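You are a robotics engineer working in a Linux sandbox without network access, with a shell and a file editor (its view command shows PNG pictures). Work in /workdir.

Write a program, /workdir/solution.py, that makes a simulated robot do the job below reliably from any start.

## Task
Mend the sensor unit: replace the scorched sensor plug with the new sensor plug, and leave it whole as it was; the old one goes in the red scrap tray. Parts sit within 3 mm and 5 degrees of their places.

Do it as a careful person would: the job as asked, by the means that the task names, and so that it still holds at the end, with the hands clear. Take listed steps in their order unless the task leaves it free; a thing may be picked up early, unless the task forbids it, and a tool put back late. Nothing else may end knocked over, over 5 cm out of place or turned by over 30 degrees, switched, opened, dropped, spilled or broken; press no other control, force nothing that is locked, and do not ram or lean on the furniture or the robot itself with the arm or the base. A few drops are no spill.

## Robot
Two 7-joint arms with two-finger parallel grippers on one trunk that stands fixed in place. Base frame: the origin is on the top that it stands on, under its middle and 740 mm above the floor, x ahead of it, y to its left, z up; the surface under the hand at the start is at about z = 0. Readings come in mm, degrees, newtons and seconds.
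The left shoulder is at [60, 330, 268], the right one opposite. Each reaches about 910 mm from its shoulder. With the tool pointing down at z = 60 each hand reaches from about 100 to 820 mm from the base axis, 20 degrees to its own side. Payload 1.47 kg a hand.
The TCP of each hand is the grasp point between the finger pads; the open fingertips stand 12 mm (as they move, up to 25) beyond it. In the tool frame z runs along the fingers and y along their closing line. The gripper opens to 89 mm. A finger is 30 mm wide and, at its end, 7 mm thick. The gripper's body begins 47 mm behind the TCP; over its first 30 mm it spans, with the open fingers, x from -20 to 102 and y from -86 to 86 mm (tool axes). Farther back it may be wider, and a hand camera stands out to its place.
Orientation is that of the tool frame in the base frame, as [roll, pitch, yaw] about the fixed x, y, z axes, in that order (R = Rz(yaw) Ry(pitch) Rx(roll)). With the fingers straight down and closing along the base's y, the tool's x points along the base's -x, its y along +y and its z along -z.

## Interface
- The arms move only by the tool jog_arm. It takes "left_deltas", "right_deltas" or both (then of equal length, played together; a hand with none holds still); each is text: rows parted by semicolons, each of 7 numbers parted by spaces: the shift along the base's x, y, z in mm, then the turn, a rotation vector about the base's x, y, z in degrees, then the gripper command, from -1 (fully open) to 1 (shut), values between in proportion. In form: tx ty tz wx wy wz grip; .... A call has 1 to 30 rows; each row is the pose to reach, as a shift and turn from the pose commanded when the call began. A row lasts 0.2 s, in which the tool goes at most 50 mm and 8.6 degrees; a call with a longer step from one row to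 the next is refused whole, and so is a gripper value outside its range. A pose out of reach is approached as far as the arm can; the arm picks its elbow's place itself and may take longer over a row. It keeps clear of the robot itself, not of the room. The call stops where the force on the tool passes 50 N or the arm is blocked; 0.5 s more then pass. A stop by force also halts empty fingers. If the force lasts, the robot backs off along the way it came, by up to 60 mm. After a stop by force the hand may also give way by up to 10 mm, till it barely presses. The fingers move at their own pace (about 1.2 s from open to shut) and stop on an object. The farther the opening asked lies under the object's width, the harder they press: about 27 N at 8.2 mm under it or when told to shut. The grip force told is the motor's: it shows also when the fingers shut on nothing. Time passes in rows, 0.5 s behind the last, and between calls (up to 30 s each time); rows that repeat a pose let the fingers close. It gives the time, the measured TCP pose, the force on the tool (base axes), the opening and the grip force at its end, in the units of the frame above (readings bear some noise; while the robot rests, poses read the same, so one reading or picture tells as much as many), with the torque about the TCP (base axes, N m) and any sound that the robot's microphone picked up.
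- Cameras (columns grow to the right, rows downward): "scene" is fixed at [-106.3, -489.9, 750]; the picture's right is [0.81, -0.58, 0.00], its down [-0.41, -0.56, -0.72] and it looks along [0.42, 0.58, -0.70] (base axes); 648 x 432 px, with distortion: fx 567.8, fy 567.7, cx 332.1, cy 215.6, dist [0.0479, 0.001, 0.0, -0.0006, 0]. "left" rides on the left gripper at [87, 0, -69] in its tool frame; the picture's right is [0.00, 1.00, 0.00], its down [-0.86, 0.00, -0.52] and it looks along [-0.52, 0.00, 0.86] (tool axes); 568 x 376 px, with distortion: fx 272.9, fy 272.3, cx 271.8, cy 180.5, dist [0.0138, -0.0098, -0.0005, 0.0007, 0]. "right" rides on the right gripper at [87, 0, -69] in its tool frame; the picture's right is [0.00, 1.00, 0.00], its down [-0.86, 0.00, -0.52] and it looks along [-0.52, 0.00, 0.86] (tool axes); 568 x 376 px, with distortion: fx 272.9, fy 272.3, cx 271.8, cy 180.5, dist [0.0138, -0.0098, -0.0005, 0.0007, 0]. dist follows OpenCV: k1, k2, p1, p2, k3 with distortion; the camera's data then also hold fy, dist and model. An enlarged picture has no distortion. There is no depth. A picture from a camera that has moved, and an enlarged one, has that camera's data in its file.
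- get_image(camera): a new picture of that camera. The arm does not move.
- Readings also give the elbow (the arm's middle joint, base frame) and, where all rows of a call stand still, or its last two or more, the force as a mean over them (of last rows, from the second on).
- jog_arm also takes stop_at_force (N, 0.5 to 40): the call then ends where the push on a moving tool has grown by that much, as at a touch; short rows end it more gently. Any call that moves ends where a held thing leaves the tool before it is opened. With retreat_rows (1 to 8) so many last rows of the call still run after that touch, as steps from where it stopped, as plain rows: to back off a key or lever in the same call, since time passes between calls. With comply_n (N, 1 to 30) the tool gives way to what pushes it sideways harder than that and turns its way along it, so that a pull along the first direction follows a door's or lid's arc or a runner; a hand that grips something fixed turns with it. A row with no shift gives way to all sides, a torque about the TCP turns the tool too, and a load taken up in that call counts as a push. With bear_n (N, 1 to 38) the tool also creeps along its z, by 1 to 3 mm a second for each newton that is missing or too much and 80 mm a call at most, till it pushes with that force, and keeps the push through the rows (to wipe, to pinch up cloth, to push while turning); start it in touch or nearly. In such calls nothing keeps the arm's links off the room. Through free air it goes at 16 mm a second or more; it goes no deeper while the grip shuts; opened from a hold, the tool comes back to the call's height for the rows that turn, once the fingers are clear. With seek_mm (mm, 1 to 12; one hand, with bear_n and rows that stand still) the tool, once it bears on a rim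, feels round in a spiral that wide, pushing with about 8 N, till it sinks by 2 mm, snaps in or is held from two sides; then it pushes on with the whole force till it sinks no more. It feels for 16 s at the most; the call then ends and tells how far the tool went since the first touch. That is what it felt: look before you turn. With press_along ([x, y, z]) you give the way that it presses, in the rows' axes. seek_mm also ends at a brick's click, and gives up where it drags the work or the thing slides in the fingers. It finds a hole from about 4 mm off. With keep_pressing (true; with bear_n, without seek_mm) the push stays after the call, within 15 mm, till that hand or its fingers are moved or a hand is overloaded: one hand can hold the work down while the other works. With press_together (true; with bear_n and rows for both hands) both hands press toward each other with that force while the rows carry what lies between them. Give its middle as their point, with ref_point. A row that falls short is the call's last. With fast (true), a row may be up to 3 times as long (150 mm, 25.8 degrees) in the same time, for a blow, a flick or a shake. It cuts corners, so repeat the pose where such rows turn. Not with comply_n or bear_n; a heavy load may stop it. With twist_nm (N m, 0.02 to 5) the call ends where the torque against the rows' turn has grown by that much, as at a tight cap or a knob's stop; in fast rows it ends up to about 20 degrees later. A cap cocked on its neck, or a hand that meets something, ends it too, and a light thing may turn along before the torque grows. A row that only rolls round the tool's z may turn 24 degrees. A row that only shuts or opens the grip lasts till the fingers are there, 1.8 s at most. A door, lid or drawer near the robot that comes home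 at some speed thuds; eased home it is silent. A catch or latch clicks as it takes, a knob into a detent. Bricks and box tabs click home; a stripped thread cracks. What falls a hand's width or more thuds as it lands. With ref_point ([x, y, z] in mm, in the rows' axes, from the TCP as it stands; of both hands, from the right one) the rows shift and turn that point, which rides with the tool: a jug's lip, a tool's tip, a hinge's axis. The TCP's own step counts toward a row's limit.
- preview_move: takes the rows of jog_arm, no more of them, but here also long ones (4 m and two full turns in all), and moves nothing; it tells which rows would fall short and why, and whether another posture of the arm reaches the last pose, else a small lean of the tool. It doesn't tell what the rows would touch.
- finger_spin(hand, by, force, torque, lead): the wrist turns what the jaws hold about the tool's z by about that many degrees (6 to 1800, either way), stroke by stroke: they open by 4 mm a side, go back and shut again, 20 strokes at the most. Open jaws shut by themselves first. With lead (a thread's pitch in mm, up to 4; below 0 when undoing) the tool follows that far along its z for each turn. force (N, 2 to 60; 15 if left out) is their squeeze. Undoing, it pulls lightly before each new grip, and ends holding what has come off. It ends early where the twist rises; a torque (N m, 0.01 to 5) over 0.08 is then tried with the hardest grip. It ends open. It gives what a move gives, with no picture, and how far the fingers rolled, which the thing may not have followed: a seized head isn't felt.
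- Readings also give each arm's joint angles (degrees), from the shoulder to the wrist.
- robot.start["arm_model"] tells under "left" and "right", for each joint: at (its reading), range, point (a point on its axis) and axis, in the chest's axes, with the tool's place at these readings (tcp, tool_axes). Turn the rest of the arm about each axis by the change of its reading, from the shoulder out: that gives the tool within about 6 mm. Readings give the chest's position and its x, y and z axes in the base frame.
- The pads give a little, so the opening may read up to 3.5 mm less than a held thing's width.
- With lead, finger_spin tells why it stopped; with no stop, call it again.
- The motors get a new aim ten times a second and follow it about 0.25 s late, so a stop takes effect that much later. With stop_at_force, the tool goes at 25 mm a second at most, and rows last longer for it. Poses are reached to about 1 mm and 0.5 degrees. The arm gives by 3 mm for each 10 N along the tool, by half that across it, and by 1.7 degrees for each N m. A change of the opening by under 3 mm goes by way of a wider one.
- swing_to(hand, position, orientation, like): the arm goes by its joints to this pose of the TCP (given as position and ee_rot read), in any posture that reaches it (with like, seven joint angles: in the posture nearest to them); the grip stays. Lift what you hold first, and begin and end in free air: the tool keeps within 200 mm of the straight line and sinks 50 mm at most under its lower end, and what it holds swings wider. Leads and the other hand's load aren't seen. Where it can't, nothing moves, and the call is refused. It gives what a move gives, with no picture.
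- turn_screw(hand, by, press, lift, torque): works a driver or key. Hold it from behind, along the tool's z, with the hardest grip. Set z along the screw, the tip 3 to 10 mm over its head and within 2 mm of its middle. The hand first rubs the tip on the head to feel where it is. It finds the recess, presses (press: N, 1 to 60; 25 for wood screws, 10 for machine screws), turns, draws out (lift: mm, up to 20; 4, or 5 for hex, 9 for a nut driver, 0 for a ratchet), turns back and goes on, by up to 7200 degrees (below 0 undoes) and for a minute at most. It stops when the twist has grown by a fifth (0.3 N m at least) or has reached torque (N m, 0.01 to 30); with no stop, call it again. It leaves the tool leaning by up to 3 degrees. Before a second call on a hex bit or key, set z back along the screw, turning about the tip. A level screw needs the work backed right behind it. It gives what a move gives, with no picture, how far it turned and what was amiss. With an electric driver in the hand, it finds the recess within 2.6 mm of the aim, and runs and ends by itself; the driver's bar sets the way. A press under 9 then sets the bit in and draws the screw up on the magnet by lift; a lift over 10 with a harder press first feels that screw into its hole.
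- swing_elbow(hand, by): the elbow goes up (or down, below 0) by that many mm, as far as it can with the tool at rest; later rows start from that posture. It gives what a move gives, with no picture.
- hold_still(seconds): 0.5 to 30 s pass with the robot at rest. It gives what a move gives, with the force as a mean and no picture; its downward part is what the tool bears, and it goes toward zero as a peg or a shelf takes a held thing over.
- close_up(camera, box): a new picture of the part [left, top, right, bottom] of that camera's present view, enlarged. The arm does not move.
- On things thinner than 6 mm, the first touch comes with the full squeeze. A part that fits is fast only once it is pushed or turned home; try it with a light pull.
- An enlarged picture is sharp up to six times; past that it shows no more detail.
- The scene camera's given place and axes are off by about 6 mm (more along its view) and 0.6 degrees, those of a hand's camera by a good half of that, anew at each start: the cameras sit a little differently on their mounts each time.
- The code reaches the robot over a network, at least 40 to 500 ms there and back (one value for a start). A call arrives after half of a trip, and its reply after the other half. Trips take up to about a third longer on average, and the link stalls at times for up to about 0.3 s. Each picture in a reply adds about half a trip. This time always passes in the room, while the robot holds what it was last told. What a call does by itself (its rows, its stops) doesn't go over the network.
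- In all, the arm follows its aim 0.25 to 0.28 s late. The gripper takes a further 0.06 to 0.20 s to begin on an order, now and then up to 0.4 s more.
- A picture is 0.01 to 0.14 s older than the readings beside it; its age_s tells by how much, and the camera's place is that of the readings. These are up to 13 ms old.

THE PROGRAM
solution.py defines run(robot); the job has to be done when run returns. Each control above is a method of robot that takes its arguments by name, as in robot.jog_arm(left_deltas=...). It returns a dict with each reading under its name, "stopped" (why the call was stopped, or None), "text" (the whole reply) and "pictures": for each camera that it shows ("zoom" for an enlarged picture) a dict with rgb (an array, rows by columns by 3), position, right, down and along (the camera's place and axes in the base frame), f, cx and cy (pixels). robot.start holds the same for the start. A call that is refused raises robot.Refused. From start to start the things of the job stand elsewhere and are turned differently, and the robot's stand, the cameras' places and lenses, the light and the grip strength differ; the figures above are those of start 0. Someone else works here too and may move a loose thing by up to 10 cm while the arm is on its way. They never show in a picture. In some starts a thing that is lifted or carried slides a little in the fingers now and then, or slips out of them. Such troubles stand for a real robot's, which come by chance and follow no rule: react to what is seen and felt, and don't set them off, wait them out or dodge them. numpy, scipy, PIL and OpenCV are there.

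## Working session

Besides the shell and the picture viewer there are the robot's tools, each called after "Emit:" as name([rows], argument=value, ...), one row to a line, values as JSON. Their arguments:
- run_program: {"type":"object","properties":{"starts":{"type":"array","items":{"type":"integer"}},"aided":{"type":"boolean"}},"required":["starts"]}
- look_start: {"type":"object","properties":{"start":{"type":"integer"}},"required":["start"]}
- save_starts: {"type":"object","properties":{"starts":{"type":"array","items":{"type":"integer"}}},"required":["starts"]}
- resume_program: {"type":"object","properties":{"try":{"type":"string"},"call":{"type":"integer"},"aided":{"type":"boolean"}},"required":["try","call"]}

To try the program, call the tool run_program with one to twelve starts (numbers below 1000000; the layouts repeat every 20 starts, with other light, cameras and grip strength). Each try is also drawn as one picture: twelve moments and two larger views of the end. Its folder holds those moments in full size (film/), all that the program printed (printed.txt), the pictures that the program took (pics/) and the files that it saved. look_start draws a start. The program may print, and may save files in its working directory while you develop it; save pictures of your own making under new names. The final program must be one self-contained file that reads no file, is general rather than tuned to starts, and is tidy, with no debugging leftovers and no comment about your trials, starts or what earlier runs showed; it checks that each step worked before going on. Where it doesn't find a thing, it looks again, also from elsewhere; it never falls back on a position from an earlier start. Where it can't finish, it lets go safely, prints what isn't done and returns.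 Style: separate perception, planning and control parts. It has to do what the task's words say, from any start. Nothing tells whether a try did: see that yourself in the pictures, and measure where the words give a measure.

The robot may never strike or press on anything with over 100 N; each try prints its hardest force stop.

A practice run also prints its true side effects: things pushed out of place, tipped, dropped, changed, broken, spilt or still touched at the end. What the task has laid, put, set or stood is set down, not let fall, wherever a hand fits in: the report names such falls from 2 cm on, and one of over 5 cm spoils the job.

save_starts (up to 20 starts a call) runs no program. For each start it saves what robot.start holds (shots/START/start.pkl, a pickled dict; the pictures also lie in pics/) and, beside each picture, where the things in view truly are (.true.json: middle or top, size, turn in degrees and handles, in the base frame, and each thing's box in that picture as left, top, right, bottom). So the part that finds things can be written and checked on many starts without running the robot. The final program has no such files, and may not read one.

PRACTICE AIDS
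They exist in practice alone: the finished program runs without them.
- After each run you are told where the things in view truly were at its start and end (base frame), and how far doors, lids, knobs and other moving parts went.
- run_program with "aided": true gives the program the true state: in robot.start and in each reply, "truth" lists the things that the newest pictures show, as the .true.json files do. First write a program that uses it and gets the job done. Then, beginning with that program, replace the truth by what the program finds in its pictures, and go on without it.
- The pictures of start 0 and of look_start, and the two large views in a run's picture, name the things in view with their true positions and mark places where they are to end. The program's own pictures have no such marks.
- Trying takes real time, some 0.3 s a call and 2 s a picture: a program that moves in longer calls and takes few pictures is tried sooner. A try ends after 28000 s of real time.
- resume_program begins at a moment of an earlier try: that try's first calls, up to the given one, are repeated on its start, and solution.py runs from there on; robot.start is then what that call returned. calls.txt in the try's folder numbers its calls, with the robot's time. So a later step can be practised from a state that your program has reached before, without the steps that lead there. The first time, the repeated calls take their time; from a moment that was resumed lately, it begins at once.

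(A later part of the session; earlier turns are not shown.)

```bash
cd /workdir; cat src/40_planning.py src/50_control.py
```

```text
# ======================================================================================
# Planning
# ======================================================================================

SHOULDER = np.array([60.0, 330.0])
HUB = (330.0, 60.0)             # a place over which the arm can always pass
HIGH_POSE = shift(330.0, 120.0, 450.0) @ DOWN
HIGHEST_TRAVEL = 420.0
TRAVEL_GAP = 8.0                # kept by the hand on its way, beyond its margins
LOAD_GAP = 15.0                 # kept by a carried part, which may slide down in the fingers
FITTING_HEIGHT = {COVER: 47.0, NEW_PLUG: 31.7, OLD_PLUG: 31.7}      # of the TCP over a part's foot
LOOSE_PARTS = (COVER, NEW_PLUG, OLD_PLUG)
MOST_LEAN = 26.0                # from which a part that is let go rocks back rather than topples
UNFIT = 1e4                     # the cost from which a way to set a part down is only a last resort
TILTS = np.arange(-62.5, 63.0, 2.5)
TILTED = np.array([turn(y=tilt) @ DOWN for tilt in TILTS])


@dataclass(frozen=True, eq=False)
class Grip:
    """A way to hold a part: the tool's pose in the part's frame, the width and the area gripped."""
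    part: Part
    tool: np.ndarray
    width: float
    area: float = math.inf
    rough: bool = False     # whether it takes the part however that is turned

    @property
    def openings(self):
        """With which the fingers may come to the part, widest first."""
        return [min(self.width + gap, FULL_OPENING) for gap in ((60.0, 45.0) if self.rough else (20.0, 12.0, 7.0))]

    def is_hold(self, opening):
        """Whether fingers that stop at this opening have the part."""
        return 3.5 < opening < self.part.size if self.rough else -3.5 < opening - self.width < 2.0

    def tool_for(self, part_pose):
        return part_pose @ self.tool

    def part_for(self, tool_pose):
        return tool_pose @ invert(self.tool)


@lru_cache(maxsize=None)
def hand_points(opening):
    """Points on the hand, in the tool frame, and the margin that each keeps from other things."""
    sizes = [(3, 1.0)] * 2 + [(5, 2.0)] * 2 + [(8, 5.0)] * 4 + [(15, 8.0)] * 3 + [(20, 12.0)]
    clouds = [np.vstack([box.patches(size)[0], box.corners])
              for box, (size, _) in zip(fingers(opening) + hand_body(opening), sizes)]
    margins = [np.full(len(cloud), margin) for cloud, (_, margin) in zip(clouds, sizes)]
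    return np.vstack(clouds), np.concatenate(margins)


class Scene:
    """Where the things were last seen."""

    def __init__(self):
        self.poses = {STAND: np.eye(4)}
        self.overviews = []
        self.cramped = []       # where a part could not be gripped for fitting

    def solids(self, without=()):
        for part, pose in self.poses.items():
            if part not in without:
                yield invert(pose), part.solids or part.boxes

    def gaps(self, points, without=(), far=60.0):
        """How far each point is from the nearest thing, up to far."""
        gaps = np.full(len(points), far)
        for into_part, boxes in self.solids(without):
            local = apply(into_part, points)
            corners = np.vstack([box.corners for box in boxes])
            near = Box(corners.min(axis=0), corners.max(axis=0)).distance(local) < far
            for box in boxes if near.any() else ():
                gaps[near] = np.minimum(gaps[near], box.distance(local[near]))
        return gaps

    def clearance(self, points, without=()):
        """How far each point is from the table and the things on it."""
        return np.minimum(self.gaps(points, without), points[:, 2])

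    def hand_clearance(self, tool, opening, without=()):
        points, margins = hand_points(round(opening))
        wrist = self.clearance(apply(tool, WRIST_RING), (*without, STAND)).min() - WRIST_RADIUS
        return float((self.clearance(apply(tool, points), without) - margins).min(initial=wrist))

    def is_clear(self, tools, opening, load):
        """Whether the hand, and the part held by the grip load, can pass through these poses."""
        without = (load.part,) if load else ()
        for tool in tools:
            if self.hand_clearance(tool, opening, without) < TRAVEL_GAP:
                return False
            if load and self.clearance(apply(load.part_for(tool), load.part.surface.points), without).min() < LOAD_GAP:
                return False
        return True

    def height_under(self, pose, part):
        """The height of what lies under a part's body."""
        line = np.array([(*part.centre(pose)[:2], height) for height in range(60)])
        return float(line[self.gaps(line, (part,)) == 0.0, 2].max(initial=0.0))

    def hides(self, eye, points, without=()):
        """Whether something stands between the eye and each point."""
        return np.any([box.hides(apply(into_part, eye), apply(into_part, points))
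                       for into_part, boxes in self.solids(without) for box in boxes], axis=0)

    def shows(self, part, point, eye):
        """Whether the eye can see anything of a part at about that point."""
        return not self.hides(eye, point + 0.15 * (eye - point) + 12.0 * RING, (part,)).any()

    def hidden_share(self, part, point, eye):
        """How much the eye cannot see of the free room that a part at about that point may fill."""
        room = point + np.vstack([RING * radius for radius in (0.15, 0.3, 0.45)]) * part.size
        room[:, 2] = max(point[2] - part.body.middle[2], 0.0) + 4.0
        room = room[~self.hides(point, room, (part,))]
        return self.hides(eye, room, (part,)).sum() / max(len(room), 1)

    def is_decoy(self, eye, point):
        """Whether what is seen toward the point is only a drawing on the leaflet or the robot's stand."""
        return self.hides(eye, [point], without=set(self.poses) - {LEAFLET, STAND})[0]

    def is_bare(self, spot, radius):
        """Whether the overviews show nothing but table around the spot."""
        x, y = np.mgrid[-radius:radius + 1:4, -radius:radius + 1:4].reshape(2, -1)
        points = np.column_stack([x + spot[0], y + spot[1], np.zeros(len(x))])[np.hypot(x, y) <= radius]
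        bare = np.max([view.sample(view.likeness("table"), view.project(points)) for view in self.overviews], axis=0)
        return (bare > 0.0).mean() > 0.98


def bearing(point):
    """The direction in which a point lies from the shoulder."""
    return math.degrees(math.atan2(point[1] - SHOULDER[1], point[0] - SHOULDER[0]))


def wrist_angle(tool, near=-20.0):
    """About the angle of the wrist joint that holds the tool so; the joint cannot turn all round."""
    return near + wrap(heading(tool) - bearing(tool[:3, 3]) - 180.0 - near)


def headings_at(point, wrist):
    """Headings that the tool can take over the point, those nearest to that wrist angle first."""
    first = min(max(wrist, -140.0), 120.0)
    angles = [first + offset for offset in sorted(range(-315, 316, 45), key=abs)]
    return [angle + bearing(point) + 180.0 for angle in angles if -185.0 < angle < 150.0]


def is_tilted(tool):
    return slope(-tool[2, 2]) > 20.0


def points_outward(tool):
    """Whether the fingers point away from the shoulder, for which the arm has to fold up and flip its wrist."""
    return (turn(z=-bearing(tool[:3, 3])) @ tool)[0, 2] > 0.35


def plumb(tool):
    """The tool at the same place and heading, with tilted fingers turned straight down."""
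    return placed(turn(z=heading(tool)) @ DOWN, tool[:3, 3]) if is_tilted(tool) else tool


def crossing(start, goal, swing, via=()):
    """Poses from start to goal that turn about the vertical by swing, plumb if that is far, and pass over via."""
    first, last = (plumb(start), plumb(goal)) if abs(swing) > 45.0 else (start, goal)
    places = [start[:3, 3], *[np.array([*point, start[2, 3]]) for point in via], goal[:3, 3]]
    marks = np.linspace(0.0, 1.0, len(places))
    unswung = turn(z=-swing) @ last
    count = max(math.ceil(abs(swing) / 60.0), 1) * (len(places) - 1)
    return [start, *[placed(turn(z=swing * share) @ between(first, unswung, share),
                            [np.interp(share, marks, column) for column in np.transpose(places)])
                     for share in np.linspace(0.0, 1.0, count + 1)], goal]


def routes(scene, start, goal, wrist, opening, load, most_rise):
    """Clear ways from start to goal, simplest first: straight, or up by no more than most_rise, across and down."""
    swing = wrist_angle(goal) + bearing(goal[:3, 3]) - wrist_angle(start, wrist) - bearing(start[:3, 3])
    lowest = max(start[2, 3], goal[2, 3])
    heights = [lowest + rise for rise in (0, 12, 25, 40, 55, 75, 100, 140, 200, 280, 360)
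               if rise == 0 or rise <= min(most_rise, HIGHEST_TRAVEL - lowest)]
    for via in ((), (HUB,)):
        ends = [(start, goal)] * (not via) + [
            (placed(start, (*start[:2, 3], height)), placed(goal, (*goal[:2, 3], height))) for height in heights]
        for first, last in ends:
            across = crossing(first, last, swing, via)
            if scene.is_clear([first, *subdivide(across, 15.0, 10.0)], opening, load):
                yield [*across, goal]
                break


def unfoldings(scene, start, opening):
    """Ways for a tilted hand to go up, forward and plumb. The robot sees to it that they miss its own stand."""
    for rise, forward in itertools.product((90.0, 60.0, 130.0, 170.0), (60.0, 0.0)):
        ahead = shift(z=rise) @ start @ shift(z=forward)
        route = [shift(z=rise) @ start, ahead, plumb(ahead)]
        if all(scene.hand_clearance(tool, opening, (STAND,)) >= TRAVEL_GAP for tool in subdivide(route, 15.0, 10.0)):
            yield route


def fitting_grips(part):
    """The grips from above on a part's two ends, with which it can be pressed home."""
    width = part.body.high[1] - part.body.low[1]
    return [Grip(part, shift(z=FITTING_HEIGHT[part]) @ turn(z=yaw) @ DOWN, width) for yaw in (0, 180)]


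def other_grips(part, pose, steepest=50.0):
    """All firm grips on a part as it lies that come from no more than steepest off the vertical."""
    surface, grips = part.surface, []
    closings = [turn(z=yaw) for yaw in (0, 90, 180, 270)] + [turn(x=90), turn(x=-90)]
    for closing, slant in itertools.product(closings, range(0, 360, 5)):
        axes = shift(*part.body.middle) @ closing @ turn(y=slant)
        if slope(-(pose @ axes)[2, 2]) > steepest:
            continue
        x, y, z = apply(invert(axes), surface.points).T
        sideways = surface.normals @ axes[:3, 1]
        nearest = apply(invert(axes), part.body.corners)[:, 2].min()
        for aside, depth in itertools.product(np.arange(-6, 7) * part.grain, np.arange(5, 12) * 0.5 * part.grain):
            covered = (np.abs(x - aside) < FINGER_WIDTH / 2) & (z < nearest + depth)
            if not covered.any():
                continue
            low, high = y[covered].min(), y[covered].max()
            covered &= z < nearest + depth - ROUNDED_TIP
            area = min(surface.areas[covered & (y < low + 0.5) & (sideways < -0.9)].sum(),
                       surface.areas[covered & (y > high - 0.5) & (sideways > 0.9)].sum())
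            if area > 7 * part.grain ** 2 and high - low > 8.0:
                tool = axes @ shift(aside, (low + high) / 2, nearest + depth - fingertip(high - low))
                grips.append(Grip(part, tool, high - low, area))
    return grips


def rough_grips(part):
    """Wide grips from straight above round the middle of a part's body, deepest and most central first."""
    width = float(np.ptp(part.body.corners, axis=0).min())
    places = itertools.product(part.body.middle[2] + np.arange(-4.5, 4.0, 2.5), range(-12, 13, 4))
    return [Grip(part, turn(z=yaw) @ shift(aside, 0.0, height + fingertip(width)) @ DOWN, width, rough=True)
            for height, aside in sorted(places, key=lambda place: place[0] + 0.4 * abs(place[1]))
            for yaw in range(0, 360, 15)]


@lru_cache(maxsize=None)
def hand_depths(opening):
    """How far the hand, with its margins, reaches below the TCP in each of the TILTED poses."""
    points, margins = hand_points(opening)
    return (margins - TILTED[:, 2, :3] @ points.T).max(axis=1)


def setting(grip, upright):
    """The cost and the tool pose of the best way to set the gripped part down at the origin.

    The part may lean a little, since it then rocks onto its lowest face. With upright, the fewer
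    quarter turns that face is from its foot, the better.
    """
    poses = grip.part_for(TILTED)
    ups = poses[:, 2, :3]
    depths = -(ups @ grip.part.corners.T).min(axis=1) - poses[:, 2, 3]
    leans = np.degrees(np.arccos(np.minimum(np.abs(ups).max(axis=1), 1.0)))
    quarters = np.where(np.abs(ups).argmax(axis=1) < 2, 1, 1 - np.sign(ups[:, 2]))
    heights = np.maximum(depths, hand_depths(round(grip.width)) + 1.0)
    costs = 300.0 * quarters * upright + 0.4 * np.abs(TILTS) + leans + 0.04 * leans ** 2
    costs += UNFIT * ((leans > MOST_LEAN) * 10.0 + (heights > depths) + heights - depths)
    best = costs.argmin()
    return costs[best], shift(*-grip.part.centre(poses[best])[:2], heights[best]) @ TILTED[best]


def grips_to_move(part, pose, upright):
    """Grips with which to carry a part off and set it down, best first."""
    def cost(grip):
        weak = max(0.0, 1.0 - grip.area / (32 * part.grain ** 2))
        off_centre = abs(grip.part.centre(invert(grip.tool))[0])
        tool = grip.tool_for(pose)
        awkward = 0.5 * slope(-tool[2, 2]) + 40.0 * points_outward(tool)
        return setting(grip, upright)[0] + awkward + 100.0 * weak + 0.3 * off_centre

    costs = {grip: cost(grip) for grip in other_grips(part, pose)}
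    return sorted((grip for grip in costs if costs[grip] < UNFIT), key=costs.get)


@dataclass(frozen=True, eq=False)
class Approach:
    """How the open hand comes to a grip: from start along its axis to goal."""
    grip: Grip
    opening: float
    start: np.ndarray
    goal: np.ndarray


def approaches(scene, grips):
    """For each of the grips that there is room for, the approach to it."""
    for grip in grips:
        part = grip.part
        goal = grip.tool_for(scene.poses[part])
        if slope(-goal[2, 2]) > 50.0 or scene.hand_clearance(goal, grip.width, (part,)) < 0.0:
            continue
        for opening in grip.openings:
            back = fingertip(opening) - apply(invert(grip.tool), part.corners)[:, 2].min() + 12.0
            start = goal @ shift(z=-back)
            closing = [(goal, width) for width in np.arange(opening, grip.width, -14.0)]
            coming = [(tool, opening) for tool in subdivide([goal, start], 8.0, 90.0)]
            if all(scene.hand_clearance(tool, width, (part,)) >= 0.0 for tool, width in closing + coming):
                yield Approach(grip, opening, start, goal)
                break


def free_spots(scene, part, near):
    """Places on the bare table where a part can stand and be picked up again, best first."""
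    radius = part.size / 2 + 15.0
    spots = np.array(list(itertools.product(range(160, 541, 20), range(-340, 521, 20), [5.0])))
    from_shoulder = np.linalg.norm(spots[:, :2] - SHOULDER, axis=1)
    spots = spots[(from_shoulder > 240) & (from_shoulder < 640) & (np.linalg.norm(spots, axis=1) > 190)]
    spots = spots[scene.gaps(spots, (part,), far=200.0) > radius + 20.0]
    costs = np.linalg.norm(spots[:, :2] - near[:2], axis=1)
    for other in LOOSE_PARTS:
        if other is not part and other in scene.poses:
            costs += 3.0 * np.maximum(150.0 - np.linalg.norm(spots[:, :2] - scene.poses[other][:2, 3], axis=1), 0.0)
    taken = list(scene.cramped)
    for spot in spots[np.argsort(costs)]:
        if all(np.linalg.norm((spot - other)[:2]) > 50.0 for other in taken) and scene.is_bare(spot, radius):
            taken.append(spot)
            yield np.array([*spot[:2], 0.0])


def can_be_taken_up(scene, part, pose):
    """Whether there is room to grip a part for fitting or, if it lies, aslant from its top's side to stand it up."""
    centre = part.centre(pose)
    if slope(pose[2, 2]) < 45.0:
        standing = shift(*centre[:2]) @ turn(z=heading(pose))
        return any(scene.hand_clearance(grip.tool_for(standing), grip.openings[0], (part,)) > 4.0
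                   for grip in fitting_grips(part))
    way = pose[:3, 2] * (0.6, 0.6, 0.0) + (0.0, 0.0, 0.8)
    return (scene.gaps(centre + np.outer((120.0, 250.0), way), (part,), far=150.0) > (90.0, 125.0)).all()


def set_down_poses(scene, grip, spots, wrist, upright):
    """Tool poses, best first, in which the gripped part rests at one of the spots with room for the hand."""
    tool, opening = setting(grip, upright)[1], min(grip.width + 16.0, FULL_OPENING)
    if is_tilted(tool):     # the arm bends best with tilted fingers pointing back toward it
        wrist = -125.0
    for spot in spots:
        for yaw in headings_at(spot, wrist):
            pose = shift(*spot) @ turn(z=yaw) @ tool
            if points_outward(pose) or (upright and not can_be_taken_up(scene, grip.part, grip.part_for(pose))):
                continue
            if scene.hand_clearance(pose, opening, (grip.part,)) >= 0.0:
                yield pose


def close_viewpoints(point, wrist):
    """Tool poses that give the camera a slanted, and so glare-free, close view of the point."""
    for height, yaw, aside in itertools.product((115.0, 180.0), headings_at(point, wrist), (-55.0, 55.0)):
        yield shift(*point) @ turn(z=yaw) @ shift(0.0, aside, height) @ DOWN


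def wide_viewpoints(point):
    """Tool poses from which the camera sees the table around the point, from different sides."""
    for yaw, aside in ((0, 130), (0, -130), (90, 0), (170, 0), (45, 0), (0, 0)):
        yield shift(*point[:2], 270.0) @ turn(z=yaw) @ shift(y=aside) @ DOWN
    yield from SURVEY_POSES + SPARE_SURVEY_POSES


SURVEY_POSES = [shift(320, y, 400) @ turn(y=22) @ DOWN for y in (270, 70, -130)]
SPARE_SURVEY_POSES = [shift(x, y, z) @ turn(z=yaw) @ turn(y=tilt) @ DOWN for x, y, z, yaw, tilt in (
    (300, -60, 350, 0, 0), (450, 130, 400, 0, 15), (380, 430, 380, 0, 15), (330, 100, 380, 90, 15),
    (380, -330, 400, 0, 22))]


def calibration_viewpoints(cover):
    """Groups of tool poses round the seated cover; one pose of each group is needed."""
    centre = cover[:3, 3]
    yield [shift(*centre) @ shift(30, aside, 170) @ DOWN for aside in (50, -50)]
    for yaws in ((90, 70, 110), (170, 150, 190), (0, 20, -15)):
        yield [shift(*centre) @ turn(z=yaw) @ shift(z=height) @ DOWN for height in (102, 140) for yaw in yaws]


# ======================================================================================
# Control
# ======================================================================================

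class Setback(Exception):
    """A step went wrong in a way that another look and another try may mend."""


class Slip(Setback):
    """The held part has left the fingers."""


class Shortfall(Setback):
    """The arm has ended a move short of its aim."""


class Arm:
    """One arm: moves it through poses, and keeps track of its readings and of the pose it was told."""

    ROWS_PER_CALL = 27
    POSE_NOISE = 0.5        # variance (mm2) of where the arm ends a move

    def __init__(self, robot, side):
        self.robot, self.side = robot, side
        self.held_width = None
        self.latched = False        # whether the last thing heard of a catch was that it took
        self._read(robot.start)
        self.aim, self._doubt = self.pose, self.POSE_NOISE
        self.grip = self._command_for(self.opening)
        self._usual_joints = self.joints

    @property
    def wrist(self):
        return self.joints[6]

    @property
    def tangled(self):
        """Whether the upper arm or the forearm has rolled far over, or the wrist is bent the other way."""
        return abs(self.joints[2]) > 75.0 or abs(self.joints[4]) > 75.0 or self.joints[5] < 15.0

    @staticmethod
    def _command_for(opening):
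        return float(np.clip(1.0 - 2.0 * opening / FULL_OPENING, -1.0, 1.0))

    def call(self, control, **arguments):
        """Use one of the robot's controls; a refusal is a setback."""
        try:
            return getattr(self.robot, control)(**arguments)
        except self.robot.Refused as refusal:
            raise Setback(f"{control} was refused: {refusal}") from refusal

    def _read(self, reply):
        self.pose = shift(*reply[self.side + "_position"])
        self.pose[:3, :3] = Rotation.from_euler("xyz", reply[self.side + "_ee_rot"], degrees=True).as_matrix()
        self.opening = reply[self.side + "_grip_width"]
        self.joints = list(reply[self.side + "_joint angles"])
        self.stopped = reply.get("stopped")
        self.strained = "out of reach" in reply.get("text", "")
        self._hear(reply)

    def _hear(self, reply):
        for line in reply.get("text", "").splitlines():
            if line.startswith("heard") and ("snap" in line or "pop" in line):
                self.latched = line.rfind("snap") > line.rfind("pop")

    def _rows(self, poses):
        rows, last = [], np.zeros(3)
        for pose in poses:
            rotation = rotation_between(self.aim, pose)
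            other_way = rotation * (1.0 - 360.0 / max(np.linalg.norm(rotation), 1e-9))
            last = min((rotation, other_way), key=lambda vector: np.linalg.norm(vector - last))
            rows.append(" ".join(f"{value:.3f}" for value in (*(pose - self.aim)[:3, 3], *last, self.grip)))
        return {self.side + "_deltas": "; ".join(rows)}

    def _jog(self, poses, **options):
        start = self.aim
        self._read(self.call("jog_arm", **self._rows(poses), **options))
        self.aim = poses[-1]
        if self.stopped and "row's line" in self.stopped:
            line = (poses[-1] - start)[:3, 3]
            share = (self.pose - start)[:3, 3] @ line / max(line @ line, 1e-9)
            self.aim = between(start, poses[-1], float(np.clip(share, 0.0, 1.0)))
        elif self.stopped or self.strained or "bear_n" in options:
            self._take_pose_as_aim()
        self._check_load()

    def _take_pose_as_aim(self):
        self.aim, self._doubt = self.pose, self.POSE_NOISE

    def _check_load(self):
        if self.held_width is not None and (abs(self.opening - self.held_width) > 4.0
                                            or "left the tool" in (self.stopped or "")):
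            self.held_width = None
            raise Slip("the part slipped in the fingers")

    def reaches(self, poses):
        """Whether the arm can go through the poses from where it is."""
        try:
            reply = self.robot.preview_move(**self._rows(subdivide([self.aim, *poses], 2000.0, 90.0)))
        except self.robot.Refused:
            return False
        return "every row is in reach" in reply["text"]

    def follow(self, poses):
        """Go through the poses in free air, and come to rest at the last."""
        length, angle = (20.0, 6.0) if self.held_width else (32.0, 8.0)
        steps = subdivide([self.aim, *poses], length, angle)
        for first in range(0, len(steps), self.ROWS_PER_CALL):
            rows = steps[first:first + self.ROWS_PER_CALL]
            self._jog(rows + [rows[-1]] * 2)
            if self.stopped:
                raise Setback(f"the arm was stopped: {self.stopped}")
            if distance_between(self.pose, rows[-1]) > 6.0 or angle_between(self.pose, rows[-1]) > 3.0:
                self.settle()
                self._take_pose_as_aim()
                raise Shortfall("the arm fell short of its aim")
        self.settle()
        gain = self._doubt / (self._doubt + self.POSE_NOISE)
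        self.aim = between(self.aim, self.pose, gain)
        self._doubt *= 1.0 - gain

    def settle(self):
        """Wait till the arm is at rest."""
        for _ in range(6):
            before = self.pose
            self._read(self.call("hold_still", seconds=0.5))
            self._check_load()
            if distance_between(before, self.pose) < 0.3:
                return

    def swing_to(self, goal):
        """Go to the goal by the joints, into the usual posture, if the robot finds a way."""
        angles = Rotation.from_matrix(goal[:3, :3]).as_euler("xyz", degrees=True)
        with contextlib.suppress(self.robot.Refused):
            self._read(self.robot.swing_to(hand=self.side, position=goal[:3, 3].tolist(),
                                           orientation=angles.tolist(), like=self._usual_joints))
            self.settle()
            self._take_pose_as_aim()

    def feel(self, goal, force, step):
        """Go straight toward the goal, step mm a row, till the push grows by force. True if it did."""
        steps = subdivide([self.aim, goal], step, 2.0)
        for first in range(0, len(steps), self.ROWS_PER_CALL):
            self._jog(steps[first:first + self.ROWS_PER_CALL], stop_at_force=force)
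            if self.stopped:
                return True
        return False

    def press_down(self, force, seek):
        """Bear down with that force, feeling round within seek mm for the way in."""
        self._jog([self.aim] * 3, bear_n=force, seek_mm=seek, press_along=[0, 0, -1])

    def open(self, opening):
        self.held_width = None
        if abs(self._command_for(opening) - self.grip) > 0.01:
            self.grip = self._command_for(opening)
            self._jog([self.aim] * 2)

    def shut(self, is_hold):
        """Shut the fingers. True if the opening at which they stop is one that is_hold accepts."""
        self.grip = 1.0
        self._jog([self.aim] * 2)
        self.held_width = self.opening if is_hold(self.opening) else None
        return self.held_width is not None


class Eye:
    """The camera on an arm."""

    def __init__(self, arm):
        self.arm = arm
        self.camera = Camera(arm.robot.start["pictures"][arm.side], arm.pose)
        self._whole = self._view(arm.robot.start, arm.side)

    def _view(self, reply, name):
        return View(reply["pictures"][name], self.camera, self.arm.pose, self.arm.opening)

    def wide(self):
        return self._view(self.arm.call("get_image", camera=self.arm.side), self.arm.side)

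    def close(self, point, radius):
        """An enlarged view that takes in radius mm above and below the point."""
        size = self._whole.size
        local = apply(invert(self.arm.pose @ self.camera.mount), point)
        half = size * min(radius * self._whole.focal[1] / max(local[2], 1.0) / size[1], 0.5)
        pixel = np.clip(self._whole.project(local, np.eye(4)), half, size - half)
        box = [int(value) for value in (*(pixel - half), *(pixel + half))]
        return self._view(self.arm.call("close_up", camera=self.arm.side, box=box), "zoom")
```

```bash
cd /workdir; cat src/60_task.py; cat build.sh
```

```text
# ======================================================================================
# The task
# ======================================================================================

class Unfinished(Exception):
    """The job cannot be taken further."""


class Worker:
    """Finds, picks up, carries and sets down parts with the left hand."""

    MOST_MISSES = 3         # after which a part's measured turn is no longer trusted

    def __init__(self, robot):
        self.arm = Arm(robot, "left")
        self.eye = Eye(self.arm)
        self.scene = Scene()
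        self.load = None        # the grip in which a part is held
        self.doubted = None     # the pose at which the last look before a grip missed its part
        self.misses = 0         # grips begun in vain since the last that held

    # ---- moving

    def route_to(self, goal, onward=(), most_rise=math.inf):
        """A clear route to the goal that the arm can follow, and go on from through onward; or None."""
        without = (self.load.part,) if self.load else ()
        if self.scene.hand_clearance(goal, self.arm.opening, without) < 0.0:
            return None
        for route in routes(self.scene, self.arm.aim, goal, self.arm.wrist, self.arm.opening, self.load, most_rise):
            if self.arm.reaches([*route, *onward]):
                return route
        return None

    def go_to(self, goal, onward=(), most_rise=math.inf):
        """Go to the goal if there is a way. True if the hand got there."""
        route = self.route_to(goal, onward, most_rise)
        if route is None:
            return False
        try:
            self.arm.follow(route)
        except Shortfall:
            return False
        return True

    def go_to_any(self, goals):
        """Go to the first of the goals that there is a way to. True if there was one."""
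        return any(self.go_to(goal) for goal in goals)

    def rise_to(self, height):
        """Go straight up to that height, or as far as the arm can."""
        with contextlib.suppress(Shortfall):
            self.arm.follow([shift(z=max(height - self.arm.aim[2, 3], 0.0)) @ self.arm.aim])

    def untangle(self):
        """If the arm has worked itself into an awkward posture, unfold it and swing it round, high over the table."""
        if self.arm.tangled and is_tilted(self.arm.aim):
            route = next(filter(self.arm.reaches, unfoldings(self.scene, self.arm.aim, self.arm.opening)), None)
            if route is not None:
                self.arm.follow(route)
        if self.arm.tangled and self.go_to_any(placed(turn(z=yaw) @ self.arm.aim, HIGH_POSE[:3, 3])
                                               for yaw in (0, -60, 60)):
            self.arm.swing_to(HIGH_POSE)

    # ---- looking

    def sightings(self, part, view, height=0.0):
        """Where the view shows something of the part's colour."""
        spots = sightings(part, view, height + part.body.middle[2])
        return [spot for spot in spots if not self.scene.is_decoy(view.pose[:3, 3], spot)]

    def standing(self, part, views, height=0.0):
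        """The rough pose of a part that stands upright, from the view that shows it best; or None."""
        pose, share = max((locate_standing(part, view, self.sightings(part, view, height)) for view in views),
                          key=lambda found: found[1])
        return pose if share > LEAST_SHARE else None

    def close_views(self, part, point, wrist):
        """Enlarged views of the point from two open sides, or fewer if the camera cannot get there."""
        def eye(tool):
            return (tool @ self.eye.camera.mount)[:3, 3]

        def direction(tool):
            return (eye(tool) - point) / np.linalg.norm(eye(tool) - point)

        tools = [tool for tool in close_viewpoints(point, wrist) if self.scene.shows(part, point, eye(tool))]
        views = []
        for tool in sorted(tools, key=lambda tool: max(self.scene.hidden_share(part, point, eye(tool)), 0.05)):
            if all(slope(direction(tool) @ direction(view.tool)) > 22.0 for view in views) and self.go_to(tool):
                views.append(self.eye.close(point, part.size / 2 + 30.0))
                if len(views) == 2:
                    break
        return views

    def likely_spots(self, part):
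        """Where to look for a part: where it was last, then wherever wide views show its colour."""
        last = part.centre(self.scene.poses[part])
        yield last
        for tool in wide_viewpoints(last):
            if self.go_to(tool):
                spots = sorted(self.sightings(part, self.eye.wide()), key=lambda spot: np.linalg.norm(spot - last))
                yield from [spot for spot in spots[:3] if np.linalg.norm(spot - last) < 300.0]

    def look_at(self, part, spot, wrist):
        """The part's pose and its merit, from close views of the spot, which follow it if it lies aside."""
        self.untangle()
        for _ in range(3):
            views = self.close_views(part, spot, wrist)
            seen = pinpoint(part, views, spot) if len(views) == 2 else None
            if seen is None:
                break
            if np.linalg.norm((seen - spot)[:2]) < 20.0:
                return locate(part, views, seen, self.scene.poses[part])
            spot = seen
        return None, 0.0

    def find(self, part):
        """Measure where a loose part now is; while that is in doubt, look again from other sides."""
        tried, best, best_merit = [], None, LEAST_MERIT
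        for spot in self.likely_spots(part):
            earlier = sum(np.linalg.norm(spot - other) < 30.0 for other in tried)
            if earlier >= 4:
                continue
            tried.append(spot)
            pose, fit = self.look_at(part, spot, wrist=(self.arm.wrist, -30.0, 60.0, -120.0)[earlier])
            if fit > best_merit:
                best, best_merit = pose, fit
            if best_merit > SURE_MERIT or (best is not None and earlier == 3):
                break
        if best is None:
            raise Unfinished(f"the {part.name} is nowhere to be seen")
        self.scene.poses[part] = best

    def find_tray(self):
        """Measure where the tray now is. True if that is about where it was."""
        last = self.scene.poses[TRAY]
        for tool in itertools.chain([None], wide_viewpoints(last[:3, 3])):
            if tool is None or self.go_to(tool):
                view = self.eye.wide()
                pose = self.standing(TRAY, [view])
                if pose is not None and view.frames(apply(pose, TRAY.corners)).all():
                    self.scene.poses[TRAY] = pose
                    return TRAY.body.distance(apply(invert(last) @ pose, TRAY.corners)).max() < 12.0
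        raise Unfinished("the scrap tray is nowhere to be seen")

    # ---- handling

    def plan_pick(self, grips):
        """The approach and route for the first grip that can be reached, passing over the likes of any that cannot."""
        missed = []
        others = (grip for grip in grips if all(angle_between(grip.tool, tool) > 12.0 for tool in missed))
        for approach in approaches(self.scene, others):
            route = self.route_to(approach.start, [approach.goal])
            if route is not None:
                return approach, route
            missed.append(approach.grip.tool)
        return None, None

    def pick(self, grips):
        """Pick the part up with the first of the grips that can be reached. False if none can."""
        self.untangle()
        approach, route = self.plan_pick(grips)
        if approach is None:
            return False
        grip, part = approach.grip, approach.grip.part
        self.misses += 1
        self.arm.open(approach.opening)
        self.arm.follow(route)
        if not grip.rough:
            self.check_still_there(part)
        if self.arm.feel(approach.goal, force=6.0, step=3.0):
            raise Setback(f"the fingers met something on their way to the {part.name}")
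        if not self.arm.shut(grip.is_hold):
            raise Setback(f"the fingers did not close on the {part.name}")
        off = apply(invert(approach.goal), self.arm.pose[:3, 3]) * (1, 0, 1)
        self.load = replace(grip, tool=grip.tool @ shift(*off), width=self.arm.opening if grip.rough else grip.width)
        self.misses, self.arm.latched = 0, False
        if self.arm.feel(shift(z=12.0) @ self.arm.aim, force=25.0, step=2.0):
            self.release()
            raise Setback(f"the {part.name} does not come free")
        return True

    def check_still_there(self, part):
        """Take a last look before gripping, unless it was just that look that a new measurement has disproved."""
        pose, doubted, self.doubted = self.scene.poses[part], self.doubted, None
        if doubted is not None and distance_between(doubted, pose) < 2.0:
            return
        if not is_still_at(part, self.eye.close(part.centre(pose), part.size / 2 + 15.0), pose):
            self.doubted = pose
            raise Setback(f"the {part.name} is no longer where it was")

    def pick_fitting(self, part, seat=None):
        """Pick the part up by its ends, if it stands and there is room for that, also at the seat."""
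        pose = self.scene.poses[part]
        if slope(pose[2, 2]) > 30.0 or self.misses >= self.MOST_MISSES:
            return False
        grips = [grip for grip in fitting_grips(part) if seat is None
                 or self.scene.hand_clearance(grip.tool_for(seat), grip.width, (*LOOSE_PARTS, UNIT)) >= 0.0]
        return self.pick(sorted(grips, key=lambda grip: abs(wrist_angle(grip.tool_for(pose)) + 60.0)))

    def pick_to_move(self, part, upright):
        """Pick the part up in whatever way it can be set down again; failing that, with a rough grip."""
        pose = self.scene.poses[part]
        self.scene.cramped.append(part.centre(pose))
        if self.misses < self.MOST_MISSES and self.pick(grips_to_move(part, pose, upright)):
            return
        self.misses = 0
        self.scene.poses[part] = shift(*part.centre(pose) - part.body.middle)
        if not self.pick(rough_grips(part)):
            raise Setback(f"there is no way to grip the {part.name}")

    def release(self):
        """Open the fingers and draw them back from the part."""
        grip, self.load = self.load, None
        self.scene.poses[grip.part] = grip.part_for(self.arm.pose)
        self.arm.open(min(grip.width + 16.0, FULL_OPENING))
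        back = fingertip(self.arm.opening) - apply(invert(grip.tool), grip.part.corners)[:, 2].min() + 12.0
        self.arm.follow([self.arm.aim @ shift(z=-back)])

    def hover(self, spots, upright, height):
        """Carry the load, low if that can be, to that height over a spot; returns the pose to set it down in."""
        tools = itertools.islice(set_down_poses(self.scene, self.load, spots, self.arm.wrist, upright), 40)
        for most_rise, tool in itertools.product((75.0, math.inf), tools):
            if self.go_to(shift(z=height) @ tool, [tool], most_rise):
                return tool
        raise Setback(f"there is no place to set the {self.load.part.name} down")

    def set_down(self, tool):
        """Lower the load till it touches, and let it go if that is at the height expected."""
        touched = (self.arm.feel(shift(z=20.0) @ tool, force=3.5, step=4.0)
                   or self.arm.feel(shift(z=-10.0) @ tool, force=3.5, step=1.5))
        if not touched or self.arm.pose[2, 3] > tool[2, 3] + 19.0:
            raise Setback(f"the {self.load.part.name} did not touch down where it should")
        self.release()

    def put_on_table(self):
        """Set the load down on a free spot, as nearly upright as its grip allows."""
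        part = self.load.part
        self.set_down(self.hover(free_spots(self.scene, part, self.arm.pose[:3, 3]), True, 28.0))

    def recover(self):
        """After a setback: end with an empty hand, clear of everything. What has clicked home stays there."""
        if self.load is not None and self.arm.opening > 3.0 and not self.arm.latched:
            self.arm.held_width = self.arm.opening
            try:
                self.arm.feel(shift(z=15.0) @ self.arm.aim, force=25.0, step=3.0)
                self.put_on_table()
                return
            except Setback:
                self.arm.held_width = None
                if self.load is not None and self.arm.opening > 3.0:
                    self.arm.feel(placed(self.arm.aim, (*self.arm.aim[:2, 3], 20.0)), force=3.5, step=2.0)
        if self.load is not None:
            part, pose = self.load.part, self.load.part_for(self.arm.pose)
            self.scene.poses[part] = shift(*part.centre(pose)[:2], self.scene.height_under(pose, part))
            self.load = None
        self.arm.open(min(max(self.arm.opening + 16.0, 40.0), FULL_OPENING))
        self.rise_to(150.0)


class Repair(Worker):
    """The job, step by step."""

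    MOST_SETBACKS = 16      # in one step
    MOST_DELIVERIES = 8     # that go through and yet leave the step undone

    def __init__(self, robot):
        super().__init__(robot)
        self.idle_arm = Arm(robot, "right")
        self.seats = {}
        self.to_do = ["take the cover off", "put the scorched plug in the scrap tray",
                      "fit the new plug", "put the cover back"]

    def do(self):
        self.persist(self.clear_the_hands)
        self.persist(self.survey)
        self.persist(self.measure_unit)
        self.persist(self.bring, COVER, self.is_aside, self.put_aside)
        self.persist(self.bring, OLD_PLUG, self.is_scrapped, self.scrap)
        self.persist(self.bring, NEW_PLUG, self.is_seated, self.fit)
        self.persist(self.bring, COVER, self.is_seated, self.fit)
        self.persist(self.rise_to, 260.0)

    def persist(self, step, *arguments):
        """Do a step, beginning it anew with an empty hand after each setback."""
        for setbacks in range(self.MOST_SETBACKS):
            try:
                if setbacks:
                    self.recover()
                return step(*arguments)
            except Setback as setback:
                print(f"Trying again: {setback}.")
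        raise Unfinished("too many setbacks")

    def bring(self, part, is_done, deliver):
        """Deliver a part till a fresh look shows that it is where it belongs."""
        for deliveries in itertools.count():
            self.find(part)
            if is_done(part):
                print(f"Done: {self.to_do.pop(0)}.")
                return
            if deliveries == self.MOST_DELIVERIES:
                raise Unfinished(f"the {part.name} did not get to its place")
            deliver(part)

    # ---- getting ready

    def clear_the_hands(self):
        """Lift both hands over all that stands on the table, and take the right one out of the way."""
        for arm in (self.arm, self.idle_arm):
            arm.follow([placed(arm.aim, (*arm.aim[:2, 3], 370.0))])
        self.idle_arm.follow([placed(self.idle_arm.aim, (250.0, -600.0, 380.0))])

    def survey(self):
        """Find the things from above, looking from more places while any is missing."""
        wanted = {COVER: COVER_SEAT_HEIGHT, TRAY: 0.0, NEW_PLUG: 0.0}
        missing = [part for part in wanted if part not in self.scene.poses]
        self.arm.open(4.0)
        for tools in [SURVEY_POSES] + [[tool] for tool in SPARE_SURVEY_POSES]:
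            fresh = [self.eye.wide() for tool in tools if self.go_to(tool)]
            if not fresh:
                continue
            if not self.scene.overviews:
                self.eye.camera.balance(fresh)
                self.note(LEAFLET, locate_leaflet(fresh))
            self.scene.overviews += fresh
            for part in missing:
                self.note(part, self.standing(part, fresh, wanted[part]))
            missing = [part for part in missing if part not in self.scene.poses]
            if not missing:
                return
        raise Unfinished("not found: " + ", ".join(part.name for part in missing))

    def note(self, part, pose):
        if pose is not None:
            self.scene.poses[part] = pose

    def measure_unit(self):
        """Measure the closed unit from all round, which also calibrates the camera."""
        guess = self.scene.poses[COVER]
        self.scene.poses[UNIT] = guess @ shift(z=-COVER_SEAT_HEIGHT)
        self.arm.open(FULL_OPENING)
        for order in (1, -1):
            views = [self.eye.close(COVER.centre(guess), 58.0) for group in calibration_viewpoints(guess)
                     if self.go_to_any(group[::order])]
            seat = calibrate(self.eye.camera, views, guess) if len(views) >= 3 else None
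            if seat is not None:
                self.seats[COVER] = self.scene.poses[COVER] = seat
                self.scene.poses[UNIT] = seat @ shift(z=-COVER_SEAT_HEIGHT)
                self.seats[NEW_PLUG] = self.scene.poses[OLD_PLUG] = self.scene.poses[UNIT] @ shift(z=PLUG_SEAT_HEIGHT)
                return
        raise Unfinished("the unit could not be measured")

    # ---- the steps and their checks

    def put_aside(self, part):
        if not self.pick_fitting(part):
            self.pick_to_move(part, upright=True)
        self.put_on_table()

    def is_aside(self, part):
        pose = self.scene.poses[part]
        gap = self.scene.gaps(apply(pose, part.surface.points), (part, OLD_PLUG)).min()
        return part.bottom(pose) < 4.0 and gap > 20.0

    def scrap(self, part):
        if not self.pick_fitting(part):
            self.pick_to_move(part, upright=False)
        for _ in range(4):
            tool = self.hover([apply(self.scene.poses[TRAY], (0.0, 0.0, TRAY_FLOOR))], False, 65.0)
            above = self.arm.aim
            if self.find_tray() and distance_between(above, self.arm.aim) < 1.0:
                self.set_down(tool)
                return
        raise Setback("the scrap tray does not stay in its place")

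    def is_scrapped(self, part):
        def outside():
            return TRAY_ROOM.distance(apply(invert(self.scene.poses[TRAY]), part.centre(self.scene.poses[part])))

        if outside() < 100.0:
            self.find_tray()
        return outside() == 0.0

    def fit(self, part):
        """Press the part home; or, if it cannot be gripped for that as it lies, stand it where it can."""
        seat = self.seats[part]
        if not self.pick_fitting(part, seat):
            self.pick_to_move(part, upright=True)
            self.put_on_table()
            return
        clear, entry = (65.0, 14.0) if part is COVER else (22.0, 9.0)
        if not self.go_to(self.load.tool_for(seat @ shift(z=clear)), [self.load.tool_for(seat)]):
            raise Setback(f"there is no way to bring the {part.name} to its seat")
        for _ in range(3):
            self.measure_load()
            self.arm.follow([self.load.tool_for(seat @ shift(z=clear))])
            if not self.arm.feel(self.load.tool_for(seat @ shift(z=entry)), force=5.0, step=4.0):
                self.arm.feel(self.load.tool_for(seat @ shift(z=-4.0)), force=6.0, step=1.0)
                if not self.arm.latched:
                    self.arm.press_down(force=15.0, seek=3.0)
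            if self.arm.latched:
                self.release()
                return
            self.arm.feel(shift(z=12.0) @ self.arm.aim, force=25.0, step=2.0)
            self.arm.follow([self.load.tool_for(seat @ shift(z=clear))])
        raise Setback(f"the {part.name} did not click home")

    def measure_load(self):
        """See how the part really sits between the fingers."""
        grip, part = self.load, self.load.part
        expected = grip.part_for(self.arm.pose)
        middle = apply(expected, (0.0, 0.0, part.corners[:, 2].max() / 2))
        pose = locate_held(part, self.eye.close(middle, part.size / 2 + 8.0), expected)
        if pose is None or angle_between(pose, expected) > 12.0:
            raise Setback(f"the {part.name} does not sit well in the fingers")
        self.load = replace(grip, tool=invert(pose) @ self.arm.pose)

    def is_seated(self, part):
        pose, seat = self.scene.poses[part], self.seats[part]
        off = np.linalg.norm(part.centre(pose) - part.centre(seat))
        return self.arm.latched and off < 2.0 and angle_between(pose, seat) < 5.0


def run(robot):
    repair = Repair(robot)
    try:
        repair.do()
    except Unfinished as trouble:
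        print(f"Stopped: {trouble}. Not done: {'; '.join(repair.to_do) or 'draw the hand clear'}.")
        try:
            repair.recover()
        except Setback as setback:
            print(f"The hand could not be drawn clear: {setback}.")
#!/bin/sh
cd /workdir
if [ "$1" = final ]; then cat src/*.py > solution.py; else cat src/*.py dev/wrap.py $1 > solution.py; fi
python -c "import runpy; runpy.run_path('solution.py')" && wc -l solution.py
```

```bash
cd /workdir; ./build.sh final && python dev/unused.py; md5sum solution.py; cat dev/pics.py; ls shots/1000 shots/1000/pics
```

```text
1760 solution.py
def run
[]
1e6eb518d00b65f0bebe3d0759afb665  solution.py
exec(open('/workdir/dev/lib.py').read())
import json
def pic(run, name):
    p = json.load(open('/workdir/runs/%s/pics/%s.json' % (run, name))); p['rgb'] = cv2.imread('/workdir/runs/%s/pics/%s.png' % (run, name))[..., ::-1]; return p
MOUNT = shift(87, 0, -69); MOUNT[:3, :3] = Rotation.from_matrix(np.column_stack([(0, 1, 0), (-0.857, 0, -0.515), (-0.515, 0, 0.857)])).as_matrix()
def survey(run, count=3):
    names = sorted(os.path.basename(f)[:-5] for f in glob.glob('/workdir/runs/%s/pics/*_left.json' % run))[1:count + 1]
    ps = [pic(run, n) for n in names]; cam = Camera(ps[0], told_pose(ps[0]) @ invert(MOUNT))
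    vs = [View(p, cam, told_pose(p) @ invert(MOUNT), 4.0) for p in ps]; cam.balance(vs[:3]); return vs
shots/1000:
pics
start.pkl

shots/1000/pics:
000_left.json
000_left.png
000_left.true.json
000_right.json
000_right.png
000_right.true.json
000_scene.json
000_scene.png
000_scene.true.json
```

Emit:
run_program(starts=[218])

```text
start 218: the program ran to its end; ended at 294 s after 179 calls; force stops 0; side effects: none; picture: runs/045_start218/film.png
truly, at the start (base frame, mm): new sensor plug middle [409.0, -73.0, 19.0], turned 128.0 degrees; unit cover middle [305.0, -40.0, 58.0], turned -90.0 degrees; red scrap tray top [315.0, -240.0, 3.0], turned -90.0 degrees; red scrap tray middle [315.0, -240.0, 15.0], turned -90.0 degrees; sensor board middle [367.0, -423.0, 17.0], turned -91.0 degrees; sensor unit leaflet middle [580.0, -13.0, 133.0], turned -101.0 degrees; sensor board middle [283.0, -423.0, 17.0], turned -88.0 degrees; board rest middle [325.0, -460.0, 6.0], turned -90.0 degrees; sensor board middle [367.0, -497.0, 17.0], turned -87.0 degrees; sensor board middle [283.0, -497.0, 17.0], turned -93.0 degrees
truly, at the end (base frame, mm): new sensor plug middle [304.0, -40.0, 59.0], turned -90.0 degrees; unit cover middle [305.0, -40.0, 58.0], turned -90.0 degrees; scorched sensor plug middle [312.0, -238.0, 23.0], turned -97.0 degrees; red scrap tray top [315.0, -240.0, 3.0], turned -90.0 degrees; sensor unit leaflet middle [580.0, -13.0, 133.0], turned -101.0 degrees; red scrap tray middle [315.0, -240.0, 15.0], turned -90.0 degrees; sensor board middle [283.0, -497.0, 17.0], turned -93.0 degrees; board carrier middle [300.0, -720.0, 31.0], turned -90.0 degrees; sensor board middle [367.0, -497.0, 17.0], turned -87.0 degrees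; sensor board middle [283.0, -423.0, 17.0], turned -88.0 degrees; board rest middle [325.0, -460.0, 6.0], turned -90.0 degrees; clamp bar middle [420.0, -720.0, 17.0], turned -90.0 degrees; sensor board middle [367.0, -423.0, 17.0], turned -91.0 degrees; bar rest middle [420.0, -720.0, 6.0], turned -90.0 degrees
Done: take the cover off.
Done: put the scorched plug in the scrap tray.
Done: fit the new plug.
Done: put the cover back.
```

View /workdir/runs/045_start218/film.png

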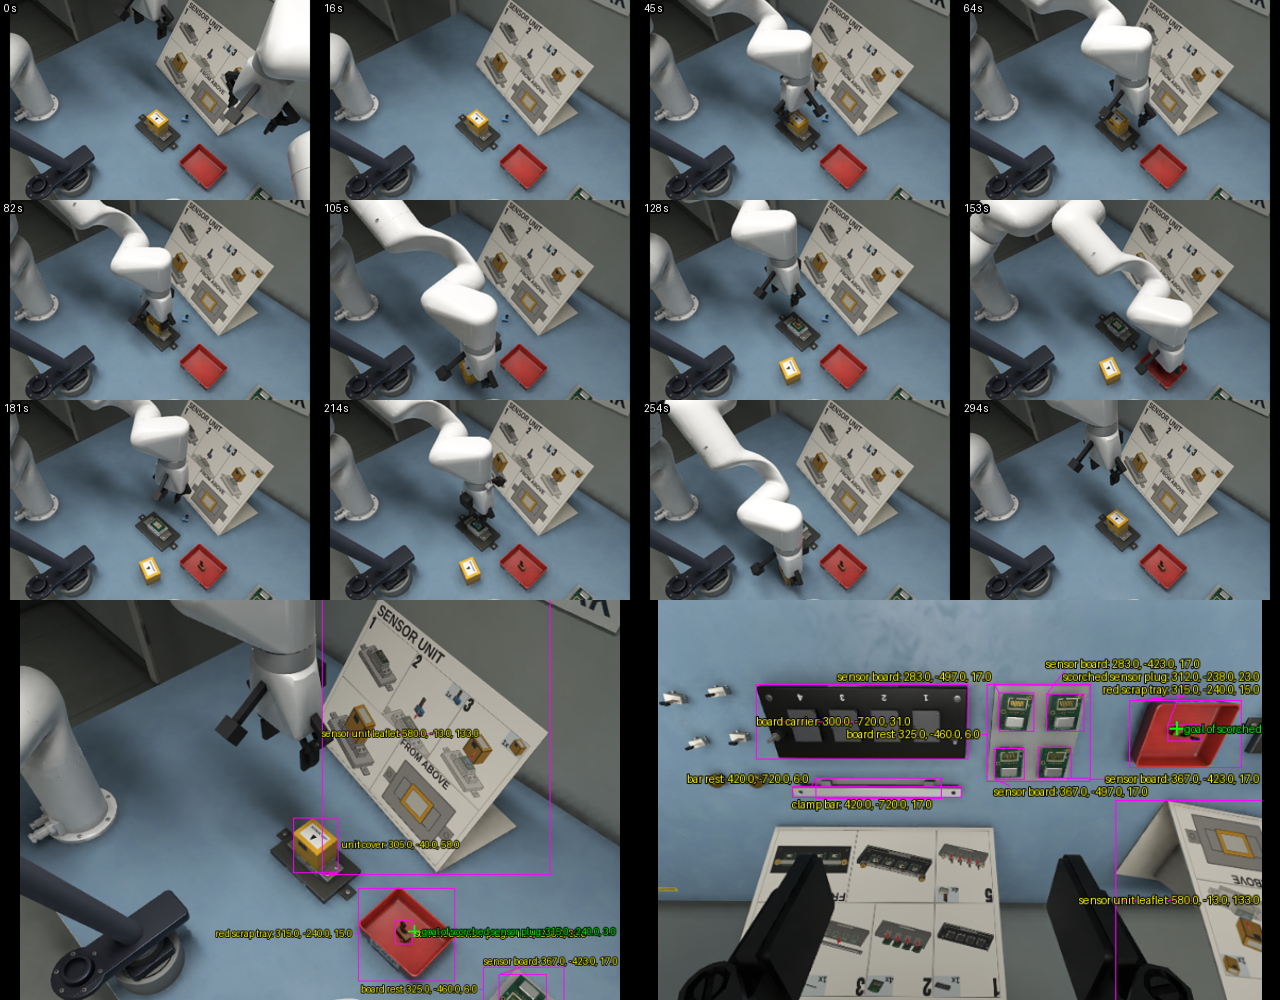

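Emit:
save_starts(starts=[1020,1021,1022,1023,1024,1025,1026,1027,1028,1029,1030,1031,1032,1033,1034,1035,1036,1037,1038,1039])

```text
shots/1020: start.pkl, pics/000_scene.true.json, pics/000_right.true.json, pics/000_left.true.json
shots/1021: start.pkl, pics/000_scene.true.json, pics/000_right.true.json, pics/000_left.true.json
shots/1022: start.pkl, pics/000_scene.true.json, pics/000_right.true.json, pics/000_left.true.json
shots/1023: start.pkl, pics/000_scene.true.json, pics/000_right.true.json, pics/000_left.true.json
shots/1024: start.pkl, pics/000_scene.true.json, pics/000_right.true.json, pics/000_left.true.json
shots/1025: start.pkl, pics/000_scene.true.json, pics/000_right.true.json, pics/000_left.true.json
shots/1026: start.pkl, pics/000_scene.true.json, pics/000_right.true.json, pics/000_left.true.json
shots/1027: start.pkl, pics/000_scene.true.json, pics/000_right.true.json, pics/000_left.true.json
shots/1028: start.pkl, pics/000_scene.true.json, pics/000_right.true.json, pics/000_left.true.json
shots/1029: start.pkl, pics/000_scene.true.json, pics/000_right.true.json, pics/000_left.true.json
shots/1030: start.pkl, pics/000_scene.true.json, pics/000_right.true.json, pics/000_left.true.json
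shots/1031: start.pkl, pics/000_scene.true.json, pics/000_right.true.json, pics/000_left.true.json
shots/1032: start.pkl, pics/000_scene.true.json, pics/000_right.true.json, pics/000_left.true.json
shots/1033: start.pkl, pics/000_scene.true.json, pics/000_right.true.json, pics/000_left.true.json
shots/1034: start.pkl, pics/000_scene.true.json, pics/000_right.true.json, pics/000_left.true.json
shots/1035: start.pkl, pics/000_scene.true.json, pics/000_right.true.json, pics/000_left.true.json
shots/1036: start.pkl, pics/000_scene.true.json, pics/000_right.true.json, pics/000_left.true.json
shots/1037: start.pkl, pics/000_scene.true.json, pics/000_right.true.json, pics/000_left.true.json
shots/1038: start.pkl, pics/000_scene.true.json, pics/000_right.true.json, pics/000_left.true.json
shots/1039: start.pkl, pics/000_scene.true.json, pics/000_right.true.json, pics/000_left.true.json
```

Emit:
save_starts(starts=[1040,1041,1042,1043,1044,1045,1046,1047,1048,1049,1050,1051,1052,1053,1054,1055,1056,1057,1058,1059])

```text
shots/1040: start.pkl, pics/000_scene.true.json, pics/000_right.true.json, pics/000_left.true.json
shots/1041: start.pkl, pics/000_scene.true.json, pics/000_right.true.json, pics/000_left.true.json
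shots/1042: start.pkl, pics/000_scene.true.json, pics/000_right.true.json, pics/000_left.true.json
shots/1043: start.pkl, pics/000_scene.true.json, pics/000_right.true.json, pics/000_left.true.json
shots/1044: start.pkl, pics/000_scene.true.json, pics/000_right.true.json, pics/000_left.true.json
shots/1045: start.pkl, pics/000_scene.true.json, pics/000_right.true.json, pics/000_left.true.json
shots/1046: start.pkl, pics/000_scene.true.json, pics/000_right.true.json, pics/000_left.true.json
shots/1047: start.pkl, pics/000_scene.true.json, pics/000_right.true.json, pics/000_left.true.json
shots/1048: start.pkl, pics/000_scene.true.json, pics/000_right.true.json, pics/000_left.true.json
shots/1049: start.pkl, pics/000_scene.true.json, pics/000_right.true.json, pics/000_left.true.json
shots/1050: start.pkl, pics/000_scene.true.json, pics/000_right.true.json, pics/000_left.true.json
shots/1051: start.pkl, pics/000_scene.true.json, pics/000_right.true.json, pics/000_left.true.json
shots/1052: start.pkl, pics/000_scene.true.json, pics/000_right.true.json, pics/000_left.true.json
shots/1053: start.pkl, pics/000_scene.true.json, pics/000_right.true.json, pics/000_left.true.json
shots/1054: start.pkl, pics/000_scene.true.json, pics/000_right.true.json, pics/000_left.true.json
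shots/1055: start.pkl, pics/000_scene.true.json, pics/000_right.true.json, pics/000_left.true.json
shots/1056: start.pkl, pics/000_scene.true.json, pics/000_right.true.json, pics/000_left.true.json
shots/1057: start.pkl, pics/000_scene.true.json, pics/000_right.true.json, pics/000_left.true.json
shots/1058: start.pkl, pics/000_scene.true.json, pics/000_right.true.json, pics/000_left.true.json
shots/1059: start.pkl, pics/000_scene.true.json, pics/000_right.true.json, pics/000_left.true.json
```

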